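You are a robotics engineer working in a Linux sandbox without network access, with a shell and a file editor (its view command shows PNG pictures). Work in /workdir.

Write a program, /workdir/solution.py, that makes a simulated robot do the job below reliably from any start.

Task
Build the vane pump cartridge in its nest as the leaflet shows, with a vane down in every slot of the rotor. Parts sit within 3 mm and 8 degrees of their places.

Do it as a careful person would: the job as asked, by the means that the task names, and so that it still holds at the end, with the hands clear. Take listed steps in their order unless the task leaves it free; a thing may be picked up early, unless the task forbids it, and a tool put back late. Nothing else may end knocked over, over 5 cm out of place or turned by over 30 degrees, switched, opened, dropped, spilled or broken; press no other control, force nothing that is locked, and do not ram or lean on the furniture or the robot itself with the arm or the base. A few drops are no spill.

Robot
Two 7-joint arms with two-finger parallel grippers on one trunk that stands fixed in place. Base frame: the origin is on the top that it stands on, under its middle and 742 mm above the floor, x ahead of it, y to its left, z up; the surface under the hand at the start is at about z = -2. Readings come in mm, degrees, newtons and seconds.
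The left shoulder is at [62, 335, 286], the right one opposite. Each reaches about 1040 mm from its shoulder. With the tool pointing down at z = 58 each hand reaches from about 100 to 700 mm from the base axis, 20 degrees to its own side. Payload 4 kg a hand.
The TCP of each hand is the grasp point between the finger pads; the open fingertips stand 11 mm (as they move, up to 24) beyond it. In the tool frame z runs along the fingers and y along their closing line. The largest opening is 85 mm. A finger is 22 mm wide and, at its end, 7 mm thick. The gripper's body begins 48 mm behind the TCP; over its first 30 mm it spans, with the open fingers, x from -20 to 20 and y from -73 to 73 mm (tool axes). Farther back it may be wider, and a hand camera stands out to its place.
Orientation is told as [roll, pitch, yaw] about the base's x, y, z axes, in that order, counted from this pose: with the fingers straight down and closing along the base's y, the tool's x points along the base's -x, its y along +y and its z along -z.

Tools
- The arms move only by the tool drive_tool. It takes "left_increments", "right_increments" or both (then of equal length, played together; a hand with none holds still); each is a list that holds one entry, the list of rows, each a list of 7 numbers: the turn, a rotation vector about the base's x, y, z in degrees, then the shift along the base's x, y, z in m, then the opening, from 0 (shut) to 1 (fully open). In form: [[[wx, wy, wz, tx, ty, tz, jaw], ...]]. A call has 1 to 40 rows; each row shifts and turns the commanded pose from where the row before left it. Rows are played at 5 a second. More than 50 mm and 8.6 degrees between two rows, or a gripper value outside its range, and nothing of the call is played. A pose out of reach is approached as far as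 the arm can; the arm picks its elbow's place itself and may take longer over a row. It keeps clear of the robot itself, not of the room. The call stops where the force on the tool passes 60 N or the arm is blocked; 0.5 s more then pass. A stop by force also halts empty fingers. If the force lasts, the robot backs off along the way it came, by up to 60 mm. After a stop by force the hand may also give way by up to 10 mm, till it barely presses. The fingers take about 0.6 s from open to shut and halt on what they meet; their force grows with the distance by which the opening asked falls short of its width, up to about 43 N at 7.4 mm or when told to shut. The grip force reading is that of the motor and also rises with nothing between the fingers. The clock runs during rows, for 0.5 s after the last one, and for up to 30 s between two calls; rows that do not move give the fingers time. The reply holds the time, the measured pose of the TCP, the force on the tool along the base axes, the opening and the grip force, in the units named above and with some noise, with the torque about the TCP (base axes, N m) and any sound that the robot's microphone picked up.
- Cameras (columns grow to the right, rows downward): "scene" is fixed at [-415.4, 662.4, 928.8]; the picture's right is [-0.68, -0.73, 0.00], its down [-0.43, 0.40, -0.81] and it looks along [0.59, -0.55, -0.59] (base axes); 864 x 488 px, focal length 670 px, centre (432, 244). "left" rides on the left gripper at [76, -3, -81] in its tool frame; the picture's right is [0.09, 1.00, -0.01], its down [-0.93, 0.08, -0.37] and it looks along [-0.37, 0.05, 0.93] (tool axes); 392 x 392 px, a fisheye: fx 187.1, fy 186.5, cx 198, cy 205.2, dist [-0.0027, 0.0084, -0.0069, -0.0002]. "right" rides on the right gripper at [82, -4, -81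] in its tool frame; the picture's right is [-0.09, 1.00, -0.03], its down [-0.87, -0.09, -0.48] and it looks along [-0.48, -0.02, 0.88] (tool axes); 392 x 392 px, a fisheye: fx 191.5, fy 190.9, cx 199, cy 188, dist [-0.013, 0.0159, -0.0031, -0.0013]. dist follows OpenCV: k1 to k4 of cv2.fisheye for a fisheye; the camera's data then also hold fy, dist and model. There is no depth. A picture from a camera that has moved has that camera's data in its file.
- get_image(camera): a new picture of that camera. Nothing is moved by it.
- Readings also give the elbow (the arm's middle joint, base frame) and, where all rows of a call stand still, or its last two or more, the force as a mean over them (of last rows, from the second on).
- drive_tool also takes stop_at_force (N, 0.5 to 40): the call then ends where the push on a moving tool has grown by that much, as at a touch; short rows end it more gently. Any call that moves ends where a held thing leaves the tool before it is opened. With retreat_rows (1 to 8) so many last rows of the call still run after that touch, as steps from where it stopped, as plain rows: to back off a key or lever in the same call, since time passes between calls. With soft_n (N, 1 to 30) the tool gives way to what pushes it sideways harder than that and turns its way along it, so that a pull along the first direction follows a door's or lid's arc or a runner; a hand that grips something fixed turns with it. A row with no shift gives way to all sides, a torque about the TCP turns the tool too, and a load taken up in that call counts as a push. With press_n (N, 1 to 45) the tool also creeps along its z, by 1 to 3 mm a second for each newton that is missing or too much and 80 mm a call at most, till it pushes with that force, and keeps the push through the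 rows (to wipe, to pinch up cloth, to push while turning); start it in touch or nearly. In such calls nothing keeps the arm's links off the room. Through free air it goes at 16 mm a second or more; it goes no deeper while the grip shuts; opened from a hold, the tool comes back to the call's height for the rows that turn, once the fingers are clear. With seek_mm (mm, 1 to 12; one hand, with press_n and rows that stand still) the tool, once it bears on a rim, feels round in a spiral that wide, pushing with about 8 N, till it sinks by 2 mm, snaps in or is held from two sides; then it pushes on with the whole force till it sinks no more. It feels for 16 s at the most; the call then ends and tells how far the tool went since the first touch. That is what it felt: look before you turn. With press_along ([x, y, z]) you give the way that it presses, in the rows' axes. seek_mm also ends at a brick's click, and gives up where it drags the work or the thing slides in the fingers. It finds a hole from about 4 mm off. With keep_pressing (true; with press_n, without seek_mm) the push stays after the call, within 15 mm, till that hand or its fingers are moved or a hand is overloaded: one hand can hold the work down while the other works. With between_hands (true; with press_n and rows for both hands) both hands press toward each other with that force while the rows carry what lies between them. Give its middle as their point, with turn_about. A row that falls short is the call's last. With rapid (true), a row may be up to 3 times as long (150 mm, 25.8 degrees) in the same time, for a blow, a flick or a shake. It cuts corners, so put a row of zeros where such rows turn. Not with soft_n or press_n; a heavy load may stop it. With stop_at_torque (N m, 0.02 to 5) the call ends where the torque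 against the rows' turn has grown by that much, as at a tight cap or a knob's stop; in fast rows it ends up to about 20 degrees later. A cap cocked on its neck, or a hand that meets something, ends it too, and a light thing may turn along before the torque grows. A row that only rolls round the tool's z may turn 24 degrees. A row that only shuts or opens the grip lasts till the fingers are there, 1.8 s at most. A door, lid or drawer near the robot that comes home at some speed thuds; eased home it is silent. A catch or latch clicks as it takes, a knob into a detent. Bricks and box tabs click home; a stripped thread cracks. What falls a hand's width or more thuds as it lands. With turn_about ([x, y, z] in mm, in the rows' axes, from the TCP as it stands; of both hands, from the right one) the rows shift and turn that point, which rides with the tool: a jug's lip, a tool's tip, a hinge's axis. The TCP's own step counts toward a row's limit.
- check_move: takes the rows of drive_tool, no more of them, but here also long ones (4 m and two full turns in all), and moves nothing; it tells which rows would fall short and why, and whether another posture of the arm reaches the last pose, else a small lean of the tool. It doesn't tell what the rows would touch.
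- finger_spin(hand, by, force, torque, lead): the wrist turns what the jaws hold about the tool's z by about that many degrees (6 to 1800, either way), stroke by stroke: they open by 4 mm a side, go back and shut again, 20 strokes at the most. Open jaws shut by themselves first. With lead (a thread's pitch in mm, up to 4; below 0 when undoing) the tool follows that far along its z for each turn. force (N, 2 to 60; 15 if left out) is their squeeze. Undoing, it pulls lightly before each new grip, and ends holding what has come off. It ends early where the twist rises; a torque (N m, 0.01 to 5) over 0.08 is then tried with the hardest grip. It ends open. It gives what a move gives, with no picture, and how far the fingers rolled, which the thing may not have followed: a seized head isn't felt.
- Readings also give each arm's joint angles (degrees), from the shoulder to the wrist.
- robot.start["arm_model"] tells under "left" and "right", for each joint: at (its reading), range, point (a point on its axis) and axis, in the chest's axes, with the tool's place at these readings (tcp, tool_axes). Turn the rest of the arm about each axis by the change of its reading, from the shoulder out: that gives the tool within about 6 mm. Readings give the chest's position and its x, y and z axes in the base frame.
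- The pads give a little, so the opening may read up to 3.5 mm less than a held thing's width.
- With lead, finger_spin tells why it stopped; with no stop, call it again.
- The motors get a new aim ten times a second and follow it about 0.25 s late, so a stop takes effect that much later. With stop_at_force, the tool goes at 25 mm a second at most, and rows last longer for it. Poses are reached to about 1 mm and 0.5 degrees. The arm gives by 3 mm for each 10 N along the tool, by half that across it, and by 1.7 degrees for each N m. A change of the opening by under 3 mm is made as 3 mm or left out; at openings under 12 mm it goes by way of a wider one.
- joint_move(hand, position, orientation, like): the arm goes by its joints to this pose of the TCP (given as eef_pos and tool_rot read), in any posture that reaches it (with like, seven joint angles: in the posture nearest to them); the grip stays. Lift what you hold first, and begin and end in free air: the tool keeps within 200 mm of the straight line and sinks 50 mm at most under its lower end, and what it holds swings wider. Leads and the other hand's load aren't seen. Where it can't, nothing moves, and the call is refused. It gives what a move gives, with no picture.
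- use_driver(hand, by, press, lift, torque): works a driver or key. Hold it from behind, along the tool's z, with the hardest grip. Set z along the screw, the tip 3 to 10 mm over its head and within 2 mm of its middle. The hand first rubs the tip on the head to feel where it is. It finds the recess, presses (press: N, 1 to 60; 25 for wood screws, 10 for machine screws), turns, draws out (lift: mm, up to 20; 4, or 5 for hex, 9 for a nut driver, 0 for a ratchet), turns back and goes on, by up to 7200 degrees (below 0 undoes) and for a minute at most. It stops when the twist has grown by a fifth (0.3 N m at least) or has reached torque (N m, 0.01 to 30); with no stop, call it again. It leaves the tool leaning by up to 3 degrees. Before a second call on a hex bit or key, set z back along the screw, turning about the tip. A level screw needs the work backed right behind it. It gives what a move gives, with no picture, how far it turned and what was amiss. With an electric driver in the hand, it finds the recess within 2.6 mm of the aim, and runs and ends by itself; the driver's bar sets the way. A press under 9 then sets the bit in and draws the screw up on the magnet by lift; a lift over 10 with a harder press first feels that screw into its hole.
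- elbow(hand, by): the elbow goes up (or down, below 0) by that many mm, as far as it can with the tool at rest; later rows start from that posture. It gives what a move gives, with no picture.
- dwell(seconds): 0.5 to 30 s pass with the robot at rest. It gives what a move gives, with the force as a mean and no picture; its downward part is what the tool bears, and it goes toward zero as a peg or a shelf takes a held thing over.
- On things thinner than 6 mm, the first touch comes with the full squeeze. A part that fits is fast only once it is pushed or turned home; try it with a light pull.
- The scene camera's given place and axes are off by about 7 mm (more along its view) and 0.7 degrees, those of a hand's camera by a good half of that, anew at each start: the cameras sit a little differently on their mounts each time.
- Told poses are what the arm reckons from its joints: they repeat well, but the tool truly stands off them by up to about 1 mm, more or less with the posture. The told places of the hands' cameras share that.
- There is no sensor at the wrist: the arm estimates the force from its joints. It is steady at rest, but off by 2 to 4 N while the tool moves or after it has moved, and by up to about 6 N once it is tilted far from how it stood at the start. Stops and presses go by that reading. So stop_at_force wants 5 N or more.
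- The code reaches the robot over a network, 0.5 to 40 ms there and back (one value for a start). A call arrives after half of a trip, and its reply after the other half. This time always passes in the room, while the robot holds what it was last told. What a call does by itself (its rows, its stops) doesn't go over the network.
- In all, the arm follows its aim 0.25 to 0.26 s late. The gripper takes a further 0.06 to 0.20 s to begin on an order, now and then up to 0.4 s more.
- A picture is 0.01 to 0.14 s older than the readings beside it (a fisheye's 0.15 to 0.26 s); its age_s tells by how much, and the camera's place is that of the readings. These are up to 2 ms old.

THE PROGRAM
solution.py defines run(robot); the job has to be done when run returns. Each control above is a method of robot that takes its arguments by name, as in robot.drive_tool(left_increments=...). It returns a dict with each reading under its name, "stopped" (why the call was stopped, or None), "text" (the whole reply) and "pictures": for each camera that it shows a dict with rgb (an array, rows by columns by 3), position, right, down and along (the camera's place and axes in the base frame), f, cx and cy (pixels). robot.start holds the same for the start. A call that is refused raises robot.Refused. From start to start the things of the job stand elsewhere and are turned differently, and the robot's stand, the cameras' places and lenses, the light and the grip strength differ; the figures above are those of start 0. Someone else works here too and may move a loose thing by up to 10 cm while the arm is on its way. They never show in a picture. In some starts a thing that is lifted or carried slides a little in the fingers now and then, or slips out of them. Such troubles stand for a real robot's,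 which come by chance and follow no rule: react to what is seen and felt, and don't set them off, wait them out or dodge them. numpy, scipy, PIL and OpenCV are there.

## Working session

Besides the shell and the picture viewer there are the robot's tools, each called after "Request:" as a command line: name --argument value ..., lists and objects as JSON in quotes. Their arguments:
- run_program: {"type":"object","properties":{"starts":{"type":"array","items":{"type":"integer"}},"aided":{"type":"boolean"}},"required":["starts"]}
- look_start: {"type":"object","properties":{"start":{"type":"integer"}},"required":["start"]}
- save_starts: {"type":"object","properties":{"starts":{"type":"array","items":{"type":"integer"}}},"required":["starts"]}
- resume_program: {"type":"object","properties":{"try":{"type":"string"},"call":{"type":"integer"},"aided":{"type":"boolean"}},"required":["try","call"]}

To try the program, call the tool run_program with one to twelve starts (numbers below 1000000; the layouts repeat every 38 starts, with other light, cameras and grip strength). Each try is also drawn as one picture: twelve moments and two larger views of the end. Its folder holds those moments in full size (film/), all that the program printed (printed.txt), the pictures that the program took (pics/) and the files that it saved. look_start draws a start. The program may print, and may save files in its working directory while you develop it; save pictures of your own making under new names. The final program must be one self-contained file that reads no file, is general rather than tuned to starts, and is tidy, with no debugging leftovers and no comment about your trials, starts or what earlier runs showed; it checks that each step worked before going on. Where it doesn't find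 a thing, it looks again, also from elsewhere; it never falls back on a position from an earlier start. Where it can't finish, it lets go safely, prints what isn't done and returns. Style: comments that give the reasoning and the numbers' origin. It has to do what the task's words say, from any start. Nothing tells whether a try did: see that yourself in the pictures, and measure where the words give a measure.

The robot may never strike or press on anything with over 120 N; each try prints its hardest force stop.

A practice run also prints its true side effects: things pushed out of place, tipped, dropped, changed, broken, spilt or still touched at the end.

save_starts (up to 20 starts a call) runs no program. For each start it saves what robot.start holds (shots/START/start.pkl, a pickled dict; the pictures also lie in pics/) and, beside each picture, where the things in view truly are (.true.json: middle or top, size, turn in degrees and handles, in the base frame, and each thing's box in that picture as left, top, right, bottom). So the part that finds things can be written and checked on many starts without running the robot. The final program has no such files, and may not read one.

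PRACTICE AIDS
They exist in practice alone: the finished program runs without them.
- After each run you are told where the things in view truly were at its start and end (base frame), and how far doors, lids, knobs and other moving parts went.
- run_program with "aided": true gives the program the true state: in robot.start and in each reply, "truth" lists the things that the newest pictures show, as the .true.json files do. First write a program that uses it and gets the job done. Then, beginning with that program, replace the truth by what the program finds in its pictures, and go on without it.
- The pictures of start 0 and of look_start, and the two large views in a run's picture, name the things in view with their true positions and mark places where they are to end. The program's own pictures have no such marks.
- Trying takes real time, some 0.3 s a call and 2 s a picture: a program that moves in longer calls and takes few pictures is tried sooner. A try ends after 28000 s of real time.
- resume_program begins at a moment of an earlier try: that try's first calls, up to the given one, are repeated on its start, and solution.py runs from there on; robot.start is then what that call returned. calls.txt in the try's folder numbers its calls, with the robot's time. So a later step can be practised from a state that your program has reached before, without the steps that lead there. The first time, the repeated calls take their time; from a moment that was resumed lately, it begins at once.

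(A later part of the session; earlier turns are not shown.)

```bash
cd /workdir && ls && wc -l src/*.py && cat src/p1_geom.py
```

```text
base_lib.py
cal0.pkl
cal1.pkl
cam.py
data.py
dev.py
dim_f.py
dim_nest.py
dim_p.py
e1.py
e2.py
e3.py
e4.py
mont.py
pics
runs
shots
solution.py
src
start0
survey.py
t.py
v
  381 src/p1_geom.py
  128 src/p2_models.py
  132 src/p3_find.py
  641 total
import itertools

import cv2
import numpy as np
from scipy import ndimage
from scipy.spatial.transform import Rotation

UP = np.array([0.0, 0.0, 1.0])


# ---------------------------------------------------------------------------
# Poses (4 x 4 matrices, mm) and small helpers; angles are in degrees
# ---------------------------------------------------------------------------

def pose(place=(0, 0, 0), axes=None):
    matrix = np.eye(4)
    matrix[:3, 3] = place
    if axes is not None:
        matrix[:3, :3] = axes
    return matrix


def turn(vector):
    return cv2.Rodrigues(np.radians(np.asarray(vector, float)))[0]


def turn_vector(axes):
    return Rotation.from_matrix(axes).as_rotvec(degrees=True)


def flat_pose(place, yaw=0.0):
    return pose(place, turn([0, 0, yaw]))


def inverse(matrix):
    return pose(-matrix[:3, :3].T @ matrix[:3, 3], matrix[:3, :3].T)


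def apply(matrix, points):
    return np.asarray(points, float) @ matrix[:3, :3].T + matrix[:3, 3]


def nudged(matrix, step):
    """The pose shifted by step[:3] and turned by step[3:6], in its own axes."""
    return matrix @ pose(step[:3], turn(step[3:6]))


def shifted(matrix, shift):
    return pose(shift) @ matrix


def yaw_of(matrix):
    return np.degrees(np.arctan2(matrix[1, 0] - matrix[0, 1], matrix[0, 0] + matrix[1, 1]))


def tilt_of(matrix):
    return np.degrees(np.arccos(np.clip(matrix[2, 2], -1, 1)))


def wrap(angle, period=360.0):
    return (angle + period / 2) % period - period / 2


def heading(angle):
    angle = np.radians(angle)
    return np.stack([np.cos(angle), np.sin(angle), np.zeros_like(angle)], -1)


def length(vectors):
    return np.linalg.norm(vectors, axis=-1)


def unit(vectors):
    return vectors / (length(vectors)[..., None] + 1e-12)


def grid(xs, ys, z=0.0):
    x, y = np.meshgrid(xs, ys)
    return np.stack([x, y, np.full(x.shape, float(z))], -1)


def box_hides(eye, points, low, high):
    """Which points an axis-parallel box hides from the eye."""
    ray = points - eye
    ray = np.where(np.abs(ray) < 1e-9, 1e-9, ray)
    a, b = (np.asarray(low) - eye) / ray, (np.asarray(high) - eye) / ray
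    enter, leave = np.minimum(a, b).max(-1), np.maximum(a, b).min(-1)
    return (enter < leave) & (enter < 1) & (leave > 0)


def post_hides(eye, points, x, y, radius, foot, top):
    """Which points an upright cylinder hides from an eye above it."""
    ray = eye - points
    rise = np.maximum(ray[..., 2], 1e-6)
    first = np.maximum((foot - points[..., 2]) / rise, 0)
    last = (top - points[..., 2]) / rise
    to_axis = np.array([x, y]) - points[..., :2]
    nearest = (to_axis * ray[..., :2]).sum(-1) / ((ray[..., :2] ** 2).sum(-1) + 1e-9)
    nearest = np.clip(nearest, first, last)
    return (last > 1e-4) & (length(to_axis - nearest[..., None] * ray[..., :2]) < radius)


def fingertip(opening):
    """How far the fingertips stand beyond the TCP.

    They swing on a 57 mm parallelogram: 24 mm when shut, 11 mm when open.
    """
    sine = opening / 2 / 57.15 - 0.101
    return 24.0 + 57.15 * (np.sqrt(1 - sine ** 2) - 0.9949)


# ---------------------------------------------------------------------------
# Pictures
# ---------------------------------------------------------------------------

def camera_pose(picture):
    axes = np.stack([picture[name] for name in ("right", "down", "along")], 1)
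    u, _, vt = np.linalg.svd(axes)
    return pose(picture["position"], u @ vt)


class View:
    """A picture with its lens and its place. `arm` carries the camera, if any."""

    def __init__(self, picture, arm=None):
        self.rgb = np.asarray(picture["rgb"], np.float32)
        self.smooth = cv2.GaussianBlur(self.rgb, (0, 0), 0.6)
        self.focal = np.array([picture["f"], picture.get("fy", picture["f"])])
        self.centre = np.array([picture["cx"], picture["cy"]])
        self.dist = picture["dist"] if picture.get("model") == "fisheye" else None
        self.told = camera_pose(picture)
        self.arm = arm
        self.fields = {}
        if arm is not None:
            self.tool = self.told @ inverse(arm.told_mount)
            self.opening = arm.opening

    @property
    def camera(self):
        return self.told if self.arm is None else self.tool @ self.arm.mount

    def pixels(self, local):
        """Pixels of points given in the camera's own axes."""
        if self.dist is None:
            return self.centre + self.focal * local[..., :2] / np.maximum(local[..., 2:], 1.0)
        off_axis = length(local[..., :2]) + 1e-9
        angle = np.arctan2(off_axis, local[..., 2])
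        square = np.minimum(angle * angle, 2.0)
        k = self.dist
        bent = angle * (1 + square * (k[0] + square * (k[1] + square * (k[2] + square * k[3]))))
        return self.centre + self.focal * local[..., :2] * (bent / off_axis)[..., None]

    def project(self, points):
        return self.pixels(apply(inverse(self.camera), points))

    def shows(self, points, mind_gripper=True):
        """Which points lie in the picture and not behind the camera's own gripper."""
        pixels = self.project(points)
        size = np.array(self.rgb.shape[1::-1])
        seen = ((pixels > 3) & (pixels < size - 4)).all(-1)
        if self.dist is not None:  # the fisheye's disc ends about 1.1 rad off its axis
            seen &= length((pixels - self.centre) / self.focal) < 1.04
        if self.arm is not None and mind_gripper:
            eye, local = self.arm.mount[:3, 3], apply(inverse(self.tool), points)
            half, tip = self.opening / 2, fingertip(self.opening)
            seen &= ~box_hides(eye, local, (-22, -75, -150), (22, 75, tip - 36))
            for side in ((1, 1, 1), (1, -1, 1)):
                seen &= ~box_hides(eye * side, local * side,
                                   (-12, half - 1, -60), (12, half + 9, tip + 1.5))
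                seen &= ~box_hides(eye * side, local * side,
                                   (-12, half + 5, -60), (12, half + 17, tip - 6))
        return seen

    def colours(self, points):
        return lookup(self.smooth, self.project(points))

    def edge_match(self, points, along, blur):
        """From -1 to 1: how well the picture shows edges through the points along `along`."""
        if blur not in self.fields:
            self.fields[blur] = cv2.GaussianBlur(edge_field(self.smooth), (0, 0), blur)
        pixels = self.project(points)
        x, y = np.moveaxis(unit(self.project(points + 0.1 * along) - pixels), -1, 0)
        field = lookup(self.fields[blur], pixels, cv2.INTER_LINEAR)
        return field[..., 0] * (y * y - x * x) - field[..., 1] * 2 * x * y


def edge_field(rgb):
    """The gradient's direction as a doubled angle, so that both signs count alike.

    Its length levels off, so that a faint edge counts nearly as much as a stark one.
    """
    dx, dy = (cv2.Scharr(rgb, cv2.CV_32F, *order) / 32 for order in ((1, 0), (0, 1)))
    field = np.stack([(dx * dx - dy * dy).mean(-1), (2 * dx * dy).mean(-1)], -1)
    strength = np.sqrt(length(field))[..., None]
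    return field / (strength * strength + 6 * strength + 6)


def lookup(image, pixels, how=cv2.INTER_CUBIC):
    """The image's values at any array of pixel positions."""
    flat = pixels.reshape(-1, 2).astype(np.float32)
    count = len(flat)
    flat = np.concatenate([flat, np.zeros((1024 - count % 1024, 2), np.float32)])
    values = cv2.remap(image, flat.reshape(-1, 1024, 2), None, how)
    return values.reshape(len(flat), -1)[:count].reshape(pixels.shape[:-1] + image.shape[2:])


# ---------------------------------------------------------------------------
# Edge models and how they are fitted to pictures
# ---------------------------------------------------------------------------

class Edges:
    """Sample points on a thing's edges, in its own frame.

    across: the direction across the edge, in the face that it bounds.
    wall:   from the edge to the other end of the wall below it.
    sign:   +1 where the picture gets lighter along `across`, -1 darker, 0 either.
    posts:  upright cylinders (x, y, radius, foot, top) that may hide samples.
    boxes:  likewise, boxes (low corner, high corner).
    """

    def __init__(self, points, along, across, wall=0.0, sign=0, posts=(), boxes=()):
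        self.points = np.asarray(points, float)
        self.along = np.broadcast_to(along, self.points.shape)
        self.across = np.broadcast_to(across, self.points.shape)
        self.wall = np.broadcast_to(wall, len(self.points))
        self.sign = np.broadcast_to(sign, len(self.points))
        self.posts, self.boxes = list(posts), list(boxes)

    @staticmethod
    def join(pieces, scale=1.0, posts=(), boxes=()):
        def all_of(name):
            return np.concatenate([getattr(piece, name) for piece in pieces])
        return Edges(all_of("points") * scale, all_of("along"), all_of("across"),
                     all_of("wall") * scale, all_of("sign"),
                     [np.multiply(post, scale) for post in posts],
                     [np.multiply(box, scale) for box in boxes])


def arc(x, y, z, radius, count, span=(0, 360), hole=False, **more):
    angles = span[0] + (span[1] - span[0]) * (np.arange(count) + 0.5) / count
    out = heading(angles)
    return Edges((x, y, z) + radius * out, heading(angles + 90), -out if hole else out, **more)


def line(start, end, across, count, **more):
    start, end = np.asarray(start, float), np.asarray(end, float)
    share = (np.arange(count)[:, None] + 0.5) / count
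    return Edges(start + share * (end - start), unit(end - start), np.asarray(across, float), **more)


def visible_samples(view, edges, place, mind_gripper=True):
    """Samples that show as clean edges: (indices, pixels, pixel normals)."""
    eye = apply(inverse(place), view.camera[:3, 3])
    points = apply(place, edges.points)
    seen = view.shows(points, mind_gripper)
    for post in edges.posts:
        seen &= ~post_hides(eye, edges.points, *post)
    for box in edges.boxes:
        seen &= ~box_hides(eye, edges.points, *box)
    pixels = view.project(points)
    along = unit(view.project(apply(place, edges.points + 0.1 * edges.along)) - pixels)
    normals = along[:, ::-1] * (1, -1)
    across = view.project(apply(place, edges.points + 0.1 * edges.across)) - pixels
    normals *= np.where((normals * across).sum(-1) < 0, -1, 1)[:, None]
    # A wall that shows as a sliver blurs into the edge above it and shifts it.
    foot = view.project(apply(place, edges.points - edges.wall[:, None] * UP))
    sliver = ((foot - pixels) * normals).sum(-1)
    seen &= (sliver < 0.5) | (sliver > 3.0)
    index = np.flatnonzero(seen)
    return index, pixels[index], normals[index]


def edge_profiles(view, pixels, normals, sign, offsets):
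    """Colour gradient (grey levels a pixel) at offsets along each normal."""
    step = offsets[1] - offsets[0]
    stations = np.append(offsets - step / 2, offsets[-1] + step / 2)
    spots = pixels[:, None] + stations[:, None] * normals[:, None]
    along = normals[:, None, ::-1] * (1, -1)
    colours = sum(lookup(view.smooth, spots + k * along) for k in (-1, 0, 1)) / 3
    change = np.diff(colours, axis=1) / step
    strength = length(change) / np.sqrt(3)
    return np.where(sign[:, None] * change.sum(-1) < 0, 0, strength)


class Matches:
    """Where a picture shows the edges that a model expects within `reach` pixels."""

    def __init__(self, view, edges, place, reach, mind_gripper=True):
        index, pixels, normals = visible_samples(view, edges, place, mind_gripper)
        offsets = np.arange(-reach - 0.5, reach + 0.51, 0.5)
        strength = edge_profiles(view, pixels, normals, edges.sign[index], offsets)
        inner = strength[:, 1:-1]
        peaks = (inner >= strength[:, :-2]) & (inner > strength[:, 2:])
        merit = peaks * inner * np.exp(-0.5 * (offsets[1:-1] / reach) ** 2)
        rows, best = np.arange(len(index)), merit.argmax(1)
        before, at, after = (strength[rows, best + k] for k in range(3))
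        vertex = 0.5 * (before - after) / np.minimum(before - 2 * at + after, -1e-6)
        offset = offsets[best + 1] + 0.5 * np.clip(vertex, -0.5, 0.5)
        found = peaks[rows, best] & (at > 2.5)  # grain alone gives 1 to 2 levels a pixel
        self.view, self.expected = view, len(index)
        self.index, self.normals = index[found], normals[found]
        self.pixels = (pixels + offset[:, None] * normals)[found]
        self.weight = np.minimum(at[found] / 10, 1)

    def misses(self, in_camera, points):
        """Pixels by which the model, at this pose in the camera's axes, misses the edges."""
        pixels = self.view.pixels(apply(in_camera, points[self.index]))
        return ((pixels - self.pixels) * self.normals).sum(-1)


EDGE_NOISE = 0.3  # pixels


def solve(misses, weight, values, spread, tolerance, rounds=3):
    """Robust Gauss-Newton steps. `spread` is how far each value may stray from zero."""
    values, spread = np.array(values, float), np.asarray(spread, float)
    free = np.flatnonzero(spread > 0)
    now = misses(values)
    steps = np.minimum(spread, 1.0) * 1e-3
    slopes = np.stack([(misses(values + steps[k] * (np.arange(len(values)) == k)) - now) / steps[k]
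                       for k in free], 1)
    for _ in range(rounds):
        trust = weight / (1 + (now / tolerance) ** 2) ** 2 / EDGE_NOISE ** 2
        normal = slopes.T @ (slopes * trust[:, None]) + np.diag(spread[free] ** -2)
        pull = slopes.T @ (trust * now) + values[free] / spread[free] ** 2
        values[free] -= np.linalg.solve(normal, pull)
        now = misses(values)
    return values, now


def fit_pose(views, edges, start, spread, reaches=(5, 3, 2, 1.5), in_hand=False):
    """Fit a model to pictures: (pose, share of its visible edges that were found).

    With in_hand the pose is in the tool's frame, else in the base frame.
    """
    step, share = np.zeros(6), 0.0
    frames = [view.tool if in_hand else np.eye(4) for view in views]
    lenses = [inverse(view.camera) @ frame for view, frame in zip(views, frames)]
    for reach in reaches:
        place = nudged(start, step)
        found = [Matches(view, edges, frame @ place, reach) for view, frame in zip(views, frames)]
        weight = np.concatenate([m.weight for m in found])
        if len(weight) < 8:
            return place, 0.0

        def misses(trial):
            moved = nudged(start, trial)
            return np.concatenate([m.misses(lens @ moved, edges.points)
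                                   for m, lens in zip(found, lenses)])

        step, left = solve(misses, weight, step, spread, 0.6 * reach)
        share = (np.abs(left) < 0.7).sum() / sum(m.expected for m in found)
    return nudged(start, step), share


def match_scores(view, edges, start, steps, blur, mind_gripper=True):
    """The mean edge match of a model at the start pose nudged by each of the steps."""
    index = visible_samples(view, edges, start, mind_gripper)[0]
    if len(index) < 4:
        return np.zeros(len(steps))
    turns = Rotation.from_rotvec(steps[:, 3:], degrees=True).as_matrix().transpose(0, 2, 1)
    points = apply(start, edges.points[index] @ turns + steps[:, None, :3])
    along = edges.along[index] @ turns @ start[:3, :3].T
    return view.edge_match(points, along, blur).mean(-1)


def search_pose(views, edges, start, spread, blurs=(1.5, 1.0, 0.7, 0.4, 0.4, 0.4)):
    """Narrow down on the best matching pose by sampling: (pose, score in each view).

    Unlike fit_pose it is not caught by the wrong one of two close, parallel edges.
    """
    random = np.random.default_rng(0)
    spread = np.array(spread, float)
    for blur in blurs:
        steps = random.standard_normal((300, 6)) * spread
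        scores = sum(match_scores(view, edges, start, steps, blur) for view in views)
        best = steps[np.argsort(-scores)[:15]]
        start = nudged(start, best[:8].mean(0))
        spread = 0.8 * best.std(0) + 0.15 * spread
    still = np.zeros((1, 6))
    return start, np.array([match_scores(view, edges, start, still, blurs[-1])[0] for view in views])
```

```bash
cd /workdir && cat src/p2_models.py src/p3_find.py
```

```text
# ---------------------------------------------------------------------------
# The kit. Sizes are measured from pictures, for a kit of scale 1 (board 600 mm
# long); the scale is found anew each time. The nest's frame has its origin on
# the board under the shaft, x through the dowels toward the vane racks and y
# toward the leaflet. A round part's origin is the middle of its underside.
# ---------------------------------------------------------------------------

BOARD_X, BOARD_Y, BOARD_THICK = (-300, 300), (-185, 95), 12
NEST_HALF, NEST_TOP = (50, 43), 10
BOLTS = [(x, y) for x in (-42, 42) for y in (-35, 35)]
RADIUS = 29                       # base plate, cam ring and top plate
PLATE_TOP, ROTOR_TOP = 16, 40     # rotor and ring stand on the base plate
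PART_HEIGHT = 24
DOWEL_AT, DOWEL_RADIUS, DOWEL_TOP = 24.8, 1.9, 50
SHAFT_RADIUS, SHAFT_TOP = 4.2, 56
ROTOR_RADIUS, HUB_RADIUS, FLANGE_TOP = 19.8, 13.5, 12
SLOT_ANGLES = 22.5 + 45 * np.arange(8)
SLOT_ROOT, SLOT_HALF = 9.0, 1.67
VANE = np.array([10.15, 2.6, 23.6])   # its frame has the origin in its middle
RACKS = [(177.5, 0), (177.5, -80)]
RACK_HALF, RACK_TOP = (85.6, 13.1), 7.3
RACK_SLOTS = [(x, y) for _, y in RACKS for x in (110, 155, 200, 245)]

# Shaft and dowels, with a margin for blur, as they hide what lies behind them.
PINS = [(0, 0, 7.5, PLATE_TOP, SHAFT_TOP + 1)] + [
    (x, 0, 3.5, PLATE_TOP, DOWEL_TOP + 1) for x in (-DOWEL_AT, DOWEL_AT)]


def bore_radius(angle):
    """The cam ring's bore is oval, and narrowest toward the dowels."""
    return 21.52 - 1.17 * np.cos(np.radians(2 * angle))


def bolt_pieces():
    return [arc(x, y, 10.8, 5.25, 12, sign=-1) for x, y in BOLTS]


def port_pieces():
    """The four dark kidney ports of the base plate."""
    pieces = []
    for middle in (45, 135, 225, 315):
        for side in (1, -1):
            pieces.append(arc(0, 0, PLATE_TOP, 16.95 + side * 1.73, 6,
                              (middle - 16, middle + 16), sign=side))
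            x, y, _ = 16.95 * heading(middle + side * 16.2)
            end = middle + side * 106.2
            pieces.append(arc(x, y, PLATE_TOP, 1.73, 3, (end - 50, end + 50), sign=1))
    return pieces


def rotor_pieces(z=PART_HEIGHT, slots=range(8)):
    pieces = []
    for angle in SLOT_ANGLES[list(slots)]:
        out, aside = heading(angle), heading(angle + 90)
        for side in (1, -1):
            flank = side * SLOT_HALF * aside + z * UP
            pieces.append(line(flank + 10.5 * out, flank + 18 * out, -side * aside, 5))
        root = SLOT_ROOT * out + z * UP
        pieces.append(line(root - 0.6 * aside, root + 0.6 * aside, out, 2))
    return pieces


def nest_edges(scale):
    heads = [(x, y, 4.6, 11, 15) for x, y in BOLTS]
    return Edges.join(bolt_pieces() + port_pieces(), scale, PINS + heads)


def rotor_edges(scale):
    pieces = rotor_pieces()
    for angle in np.arange(0.0, 360, 45):
        pieces.append(arc(0, 0, PART_HEIGHT, 19.3, 5, (angle - 15, angle + 15), wall=PART_HEIGHT))
    for angle in np.arange(0.0, 360, 90):
        middle, aside = 4.78 * heading(angle) + PART_HEIGHT * UP, 3.5 * heading(angle + 90)
        pieces.append(line(middle - aside, middle + aside, -heading(angle), 6, sign=-1))
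    return Edges.join(pieces, scale)


def ring_edges(scale):
    angles = np.arange(0, 360, 7.5)
    bore = Edges(heading(angles) * bore_radius(angles)[:, None] + PART_HEIGHT * UP,
                 heading(angles + 90), -heading(angles), wall=PART_HEIGHT)
    holes = [arc(x, 0, PART_HEIGHT, 2.0, 12, hole=True, sign=-1) for x in (-DOWEL_AT, DOWEL_AT)]
    return Edges.join([arc(0, 0, PART_HEIGHT, 28.74, 60, wall=PART_HEIGHT), bore] + holes, scale)


def cover_edges(scale):
    holes = [arc(x, 0, FLANGE_TOP, 2.2, 12, hole=True, sign=-1) for x in (-DOWEL_AT, DOWEL_AT)]
    rim = arc(0, 0, FLANGE_TOP, 28.65, 60, wall=FLANGE_TOP)
    bore = arc(0, 0, PART_HEIGHT, 4.65, 20, hole=True, sign=-1)
    hub = (0, 0, HUB_RADIUS + 1, FLANGE_TOP, PART_HEIGHT - 0.1)
    return Edges.join([rim, bore] + holes, scale, [hub])


def block_edges(size, scale, hidden_foot=0.0):
    """The top and the upright edges of a block; its origin is in its middle."""
    half = np.asarray(size) / 2
    corners = [half * (x, y, 1) for x, y in ((1, 1), (-1, 1), (-1, -1), (1, -1))]
    pieces = []
    for corner, after in zip(corners, corners[1:] + corners[:1]):
        inset = 0.6 * unit(after - corner)
        count = int(np.clip(length(after - corner) / 1.6, 3, 10))
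        pieces.append(line(corner + inset, after - inset, unit((corner + after) * (1, 1, 0)), count))
        if size[2] - hidden_foot > 5:
            foot = corner - (size[2] - hidden_foot) * UP
            pieces.append(line(foot, corner - UP, unit(corner * (1, 1, 0)), 6))
    return Edges.join(pieces, scale, boxes=[(0.05 - half, half - 0.05)])


def finger_edges(opening):
    """The outline of the finger pads and of their grey backing, in the tool's frame."""
    if opening < 0.5:
        opening = -1.9  # shut on nothing, the pads press into each other
    lines = [((11.12, 2.5, -3.4), (11.12, 5.5, -3.4), (0, 0, 1), 4, 0),
             ((11.12, 6.7, -34), (11.12, 6.7, -15), (0, 1, 0), 10, -1),
             ((7.08, 13.41, -31), (7.08, 13.41, -15), (0, 1, 0), 10, 1)]
    if opening > 30:  # the pads' inner faces show
        lines += [((-10.84, 0.14, -33), (-10.84, 0.14, -6), (-1, 0, 0), 10, 1),
                  ((-7, 0.14, 0), (7, 0.14, 0), (0, 0, 1), 8, 1),
                  ((11.12, 1.5, -34), (11.12, 1.5, -6), (0, 1, 0), 12, 1)]
    if opening < 60:
        lines.append(((7.08, 8.5, -6.58), (7.08, 10.5, -6.58), (0, 0, 1), 2, 1))
    tip = np.array([0, opening / 2, fingertip(opening)])
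    return Edges.join([line((tip + start) * side, (tip + end) * side, np.multiply(across, side),
                            count, sign=sign)
                       for start, end, across, count, sign in lines
                       for side in ((1, 1, 1), (1, -1, 1))])


# ---------------------------------------------------------------------------
# Finding things
# ---------------------------------------------------------------------------

def warmth(colours):
    """Red against blue, whatever the light: about -0.4 on the board, 0.8 on bronze."""
    colours = np.maximum(colours, 0) + 8
    return np.log(colours[..., 0] / colours[..., 2])


def lightness(colours):
    return np.log(np.maximum(colours, 0).mean(-1) + 8)


def peaks(score, apart, count, least):
    """(row, column) of the highest local maxima."""
    tops = np.argwhere((score == ndimage.maximum_filter(score, apart)) & (score > least))
    return sorted(map(tuple, tops), key=lambda top: -score[top])[:count]


def spot_nest(view):
    """The nest by its colours: (score up to 1, pose, scale).

    It is a bronze disc on a grey block with four light bolts, on a blue board,
    with two white racks on one side. The board's top is within 10 mm of z = 8.
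    """
    floor = grid(np.arange(60, 950, 3.0), np.arange(-900, 900, 3.0), 22)
    warm = np.where(view.shows(floor), np.clip(warmth(view.colours(floor)), -0.3, 0.6), 0)
    discs = ndimage.gaussian_filter(warm, 5) - ndimage.gaussian_filter(warm, 14)
    around = heading(np.arange(0, 360, 30.0))
    corners = np.array([(x, y, 0) for x in (-1, 1) for y in (-1, 1)])
    along_racks = np.arange(98, 260, 22.5)
    patches = dict(
        plate=22 * around + PLATE_TOP * UP,
        block=np.concatenate([corners * (x, y, 0) for x, y in ((43, 10), (43, 23), (29, 36), (10, 37))])
        + NEST_TOP * UP,
        bolts=corners * (42, 35, 0) + 13 * UP,
        beside=np.concatenate([corners * (x, y, 0) for x, y in ((66, 10), (66, 40), (45, 58), (15, 58))]),
        racks=grid(along_racks, [-88, -72, -8, 8], RACK_TOP).reshape(-1, 3),
        lanes=grid(along_racks, [-115, -40, 38]).reshape(-1, 3),
        board=grid(np.arange(-240, 241, 60), [-130, -70, 70]).reshape(-1, 3))

    def scores(trials):
        """Trials are rows of x, y, yaw and scale."""
        turns = Rotation.from_rotvec(trials[:, 2:3] * UP, degrees=True).as_matrix()
        origins = np.c_[trials[:, :2], np.full(len(trials), 8.0)]
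        seen = {name: view.colours(points @ turns.transpose(0, 2, 1) * trials[:, 3, None, None]
                                   + origins[:, None])
                for name, points in patches.items()}

        def excess(measure, first, second, plenty):
            base = np.median(measure(seen[second]), axis=1, keepdims=True)
            return np.tanh((measure(seen[first]) - base) / plenty).mean(1)

        return np.mean([excess(warmth, "plate", "block", 0.3), excess(warmth, "block", "beside", 0.15),
                        excess(lightness, "bolts", "block", 0.4), excess(lightness, "racks", "lanes", 0.3),
                        -excess(warmth, "board", "block", 0.15)], 0)

    best = (0.0, None, 1.0)
    for row, column in peaks(discs, 15, 5, 0.1):
        trial = np.array([*floor[row, column, :2], 0, 1])
        for steps in (((-4, 0, 4), (-4, 0, 4), np.arange(0, 360, 5), (-0.08, 0, 0.08)),
                      ((-2, 0, 2), (-2, 0, 2), np.arange(-4, 5, 2), np.arange(-0.06, 0.07, 0.03)),
                      ((-1, 0, 1), (-1, 0, 1), (-1, 0, 1), (-0.015, 0, 0.015))):
            trials = trial + np.array(list(itertools.product(*steps)))
            score = scores(trials)
            trial = trials[score.argmax()]
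        if score.max() > best[0]:
            best = (score.max(), flat_pose((*trial[:2], 8), trial[2]), trial[3])
    return best


def seat_camera(arm, views):
    """Roughly correct where the hand camera sits, from where it sees its own fingers."""
    arm.mount = arm.told_mount
    aside, ahead = np.arange(-10, 10.1, 1.25), np.arange(-20, 20.1, 2)
    shifts = np.array(list(itertools.product(aside, aside, ahead))) @ arm.told_mount[:3, :3].T
    steps = np.c_[-shifts, np.zeros_like(shifts)]
    scores = sum(match_scores(view, finger_edges(view.opening), view.tool, steps, 1.0, False)
                 for view in views)
    arm.mount = shifted(arm.told_mount, shifts[scores.argmax()])


def calibrate(arm, views, nest, scale):
    """Fit the camera's seat, the nest's pose and the kit's scale to several views of the nest.

    The fingers tell where the camera sits, the steps between the views how it is
    turned and how far away, and so how large, the nest is. `nest` and `scale` need
    to be right only as the first view sees them.
    Returns (nest, scale, share of the nest's edges found).
    """
    eye, still = views[0].camera[:3, 3], np.zeros((1, 6))

    def at_depth(factor):
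        return pose(eye + factor * (nest[:3, 3] - eye), nest[:3, :3]), scale * factor

    def agreement(factor):
        place, size = at_depth(factor)
        return sum(match_scores(view, nest_edges(size), place, still, 1.0)[0] for view in views)

    nest, scale = at_depth(max(np.arange(0.85, 1.15, 0.01), key=agreement))
    fingers = [finger_edges(view.opening) for view in views]
    unit_points = nest_edges(1.0).points

    def state(values):
        return nudged(arm.told_mount, values[:6]), nudged(nest, values[6:12]), scale + values[12] / 100

    values = np.zeros(13)
    values[:3] = apply(inverse(arm.told_mount), arm.mount[:3, 3])
    spread = [4, 4, 8, 0.4, 0.4, 0.4, 5, 5, 5, 0.1, 0.1, 3, 5]
    for reach in (4, 3, 2, 2, 1.5, 1.5):
        arm.mount, place, size = state(values)
        on_nest = [Matches(view, nest_edges(size), place, reach) for view in views]
        on_fingers = [Matches(view, edges, view.tool, min(reach, 2.5), False)
                      for view, edges in zip(views, fingers)]

        def misses(trial):
            mount, place, size = state(trial)
            return np.concatenate(
                [m.misses(inverse(m.view.tool @ mount) @ place, unit_points * size) for m in on_nest]
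                + [m.misses(inverse(mount), edges.points) for m, edges in zip(on_fingers, fingers)])

        weight = np.concatenate([m.weight for m in on_nest + on_fingers])
        values, left = solve(misses, weight, values, spread, 0.6 * reach)
    arm.mount, place, size = state(values)
    hits = np.abs(left) < 0.7
    split = sum(len(m.weight) for m in on_nest)
    share = min(hits[:split].sum() / max(1, sum(m.expected for m in on_nest)),
                hits[split:].sum() / max(1, sum(m.expected for m in on_fingers)))
    return flat_pose(place[:3, 3], yaw_of(place)), size, share
```

```bash
cd /workdir && cat dev.py data.py base_lib.py e4.py survey.py mont.py
```

```text
import glob,sys
from data import *;from mont import *
for f in sorted(glob.glob('/workdir/src/p*.py')): exec(compile(open(f).read(),f,'exec'))
class FakeArm: pass
def mkviews(d):
    arms={}
    for l in d['log']:
        k=l['side']
        if k not in arms:
            a=arms[k]=FakeArm();a.side=k
            st=d['start'];Rr=Rotation.from_euler('xyz',st[k+'_tool_rot'],degrees=True).as_matrix()@np.diag([-1.,1,-1])
            a.told_mount=inverse(pose(st[k+'_eef_pos'],Rr))@camera_pose(st['pictures'][k]);a.mount=a.told_mount.copy()
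        arms[k].opening=l['open'];l['v']=View(l['pic'],arms[k])
    d['arms']=arms
    return d
def V(d,tag,side=None): return [l['v'] for l in views(d,tag,side)]
def overlay(view,items,zoom=4,half=None,mind=True,size=None):
    px=[]
    for e,T in items:
        i,p,n=visible_samples(view,e,T,mind);px.append(p)
    allp=np.concatenate([view.project(apply(T,e.points)) for e,T in items])
    c=(allp.min(0)+allp.max(0))/2;h=half or (np.ptp(allp,axis=0).max()/2+8)
    if size: zoom=size/(2*h)
    n=int(2*h*zoom);M=np.array([[zoom,0,-(c[0]-h)*zoom],[0,zoom,-(c[1]-h)*zoom]])
    im=np.clip(cv2.warpAffine(view.rgb,M,(n,n),flags=cv2.INTER_CUBIC),0,255).astype(np.uint8)
    for p,col in zip(px,[(255,0,0),(0,255,0),(255,0,255),(0,255,255)]*9):
        for q in p: cv2.circle(im,tuple(np.round((M[:,:2]@q+M[:,2])*16).astype(int)),16,col,-1,cv2.LINE_AA,4)
    return im
import pickle,numpy as np,glob
S=[0,1,4,6,7,9,13,25,26,28,30]
def load(s,run='007'):
    d=pickle.load(open(f'runs/{run}_start{s}/log.pkl','rb'))
    d['T']={t['name']:t for t in d['truth']};d['V']=[t for t in d['truth'] if t['name']=='pump vane']
    d['s']=d['T']['vane cartridge kit board']['size'][0]/600
    B=d['T']['cartridge base plate'];d['c']=np.array([*B['centre'][:2],B['foot_top_z'][0]]);d['yaw']=B['yaw']
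    return d
def views(d,tag,side=None): return [l for l in d['log'] if l['tag']==tag and side in(None,l['side'])]
import numpy as np, cv2, pickle, time
from scipy.spatial.transform import Rotation as Rot
R0=np.diag([-1.,1.,-1.])
def rpy(r,p,y): return Rot.from_euler('xyz',[r,p,y],degrees=True).as_matrix()@R0
class Arm:
    def __init__(s,robot,side,st):
        s.robot=robot;s.side=side;s.read(st);s.p=s.mp.copy();s.R=s.mR.copy();s.jaw=min(1,st[side+'_opening']/85)
    def read(s,r):
        s.last=r;s.mp=np.array(r[s.side+'_eef_pos'],float);s.mR=rpy(*r[s.side+'_tool_rot'])
    def go(s,p=None,R=None,jaw=None,v=40,w=8,hold=0,**kw):
        p=s.p if p is None else np.array(p,float);R=s.R if R is None else R
        jaw=s.jaw if jaw is None else jaw
        rv=Rot.from_matrix(R@s.R.T).as_rotvec(degrees=True);d=p-s.p
        n=int(max(1,np.ceil(np.linalg.norm(d)/v),np.ceil(np.linalg.norm(rv)/w)))
        rows=[[*(rv/n),*(d/n/1000),jaw]]*n+[[0,0,0,0,0,0,jaw]]*hold
        for i in range(0,len(rows),40):
            r=s.robot.drive_tool(**{s.side+'_increments':[[list(map(float,x)) for x in rows[i:i+40]]]},**kw)
        s.read(r);s.p=p;s.R=R;s.jaw=jaw
        return r
def run(robot):
    st=robot.start
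    T={t['name']:t for t in st['truth']}
    B=T['cartridge base plate'];c=np.array(B['centre'][:2]);zb=B['foot_top_z'][0];a=np.radians(B['yaw'])
    s=T['vane cartridge kit board']['size'][0]/600
    ex=np.array([np.cos(a),np.sin(a)]);ey=np.array([-ex[1],ex[0]])
    A={k:Arm(robot,k,st) for k in('left','right')}
    sh={'left':np.array([62,335]),'right':np.array([62,-335])}
    az=lambda k,p:np.degrees(np.arctan2(*(np.array(p[:2])-sh[k])[::-1]))
    log=[];truth={}
    def shot(a,tag):
        r=robot.get_image(camera=a.side)
        log.append(dict(tag=tag,side=a.side,pic=r['pictures'][a.side],p=a.mp,R=a.mR,cmd=a.p,open=a.last[a.side+'_opening'],q=a.last[a.side+'_joint angles'],elbow=a.last[a.side+'_elbow']))
        for t in r['truth']: truth[(t['name'],tuple(t.get('centre',())))]=t
    for t in st['truth']: truth[(t['name'],tuple(t.get('centre',())))]=t
    home={}
    for k,m in A.items():
        p=m.p.copy();p[2]=340;m.go(p);z=az(k,p)
        robot.joint_move(hand=k,position=list(map(float,p)),orientation=[0,0,float((z+360)%360-180)],like=[float(-z if k=='left' else z),25,0,80,0,75,0])
        m.R=rpy(0,0,180+z);home[k]=(p,m.R)
    def view(k,cam,z,yaw,tag,jaw=1):
        m=A[k];y=np.radians(yaw)
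        p=np.array(cam)+78*np.array([np.cos(y),np.sin(y)])
        if np.hypot(np.linalg.norm(p-sh[k]),z+24)>722: return
        if np.linalg.norm(p-m.p[:2])>3 and min(z,m.p[2])<zb+95:
            h=max(zb+100,min(z,m.p[2]))
            if m.p[2]<h: m.go([*m.p[:2],h])
            if z<h: m.go([*p,h],rpy(0,0,yaw))
        m.go([*p,z],rpy(0,0,yaw),jaw=jaw,hold=2);shot(m,tag)
    racks=c+s*(178*ex-40*ey)
    near=lambda p:min(sh,key=lambda k:np.linalg.norm(np.array(p[:2])-sh[k]))
    for k,m in A.items():
        if np.linalg.norm(c-sh[k])>760: continue
        y0=180+az(k,c)
        view(k,c,zb+200,y0,'over')
        for d,o,z in ((0,(0,0),90),(55,(0,0),90),(-55,(0,0),90),(0,(60,0),90),(0,(-60,0),90),(0,(0,60),90),(0,(0,-60),90),(0,(0,0),55)):
            view(k,c+o,zb+z,y0+d,'nest')
        for j in (1,.5,0):
            view(k,c-60*ey+78*np.array([np.cos(np.radians(y0-180)),np.sin(np.radians(y0-180))]),zb+100,y0,'fing',j)
        m.go(jaw=1,hold=2)
        for n in ('slotted rotor','cam ring','top port plate'):
            q=np.array(T[n]['centre'][:2])
            if near(q)!=k: continue
            y1=180+az(k,q)
            view(k,q,zb+100,y1,n);view(k,q+(45,20),zb+100,y1,n);view(k,q+(-5,-25),zb+75,y1,n)
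        if near(racks)==k:
            y1=B['yaw']+90+(180 if np.cos(np.radians(B['yaw']+90-180-az(k,racks)))<0 else 0)
            view(k,racks,zb+130,y1,'racks')
            for u,v in ((110,15),(178,15),(245,15),(245,-95),(178,-95),(110,-95),(140,-40),(215,-40)):
                view(k,c+s*(u*ex+v*ey),zb+55,y1,'vanes')
        m.go([*m.p[:2],max(m.p[2],zb+110)]);m.go(*home[k])
    pickle.dump(dict(log=log,truth=list(truth.values()),start={k:v for k,v in st.items()}),open('log.pkl','wb'))
import json,pickle,numpy as np
def things(s):
    th={}
    for c in ('scene','left','right'):
        for t in json.load(open(f'shots/{s}/pics/000_{c}.true.json'))['things']:
            k=(t['name'],tuple(t.get('centre',t.get('top',[]))))
            th[k]=t
    return list(th.values())
if __name__=='__main__':
  for s in range(38):
    d=pickle.load(open(f'shots/{s}/start.pkl','rb'))
    T=things(s)
    g=lambda n:[t for t in T if t['name']==n]
    def f(n):
        t=g(n)
        if not t: return '-'
        t=t[0]; return '(%d,%d,%d y%d%s)'%(*t['centre'][:2],t['foot_top_z'][0],t['yaw'],' T%d'%t['tilt'] if t['tilt'] else '')
    v=g('pump vane')
    print(s,'D',g('cartridge base plate')[0]['size'][0],'base',f('cartridge base plate'),'rot',f('slotted rotor'),'ring',f('cam ring'),'top',f('top port plate'),'leaf',f('vane cartridge leaflet'),'nv',len(v),[t['tilt'] for t in v if t['tilt']], 'cam',d['pictures']['scene']['position'].astype(int))
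import sys,cv2,numpy as np
def mont(ims,cols,out,scale=1):
    ims=[cv2.resize(i,None,fx=scale,fy=scale,interpolation=cv2.INTER_CUBIC) if scale!=1 else i for i in ims]
    h=max(i.shape[0] for i in ims);w=max(i.shape[1] for i in ims)
    rows=-(-len(ims)//cols);M=np.zeros((rows*h,cols*w,3),np.uint8)
    for k,i in enumerate(ims):
        if i.ndim==2:i=np.dstack([i]*3)
        M[k//cols*h:k//cols*h+i.shape[0],k%cols*w:k%cols*w+i.shape[1]]=i
    cv2.imwrite(out,M[...,::-1])
```

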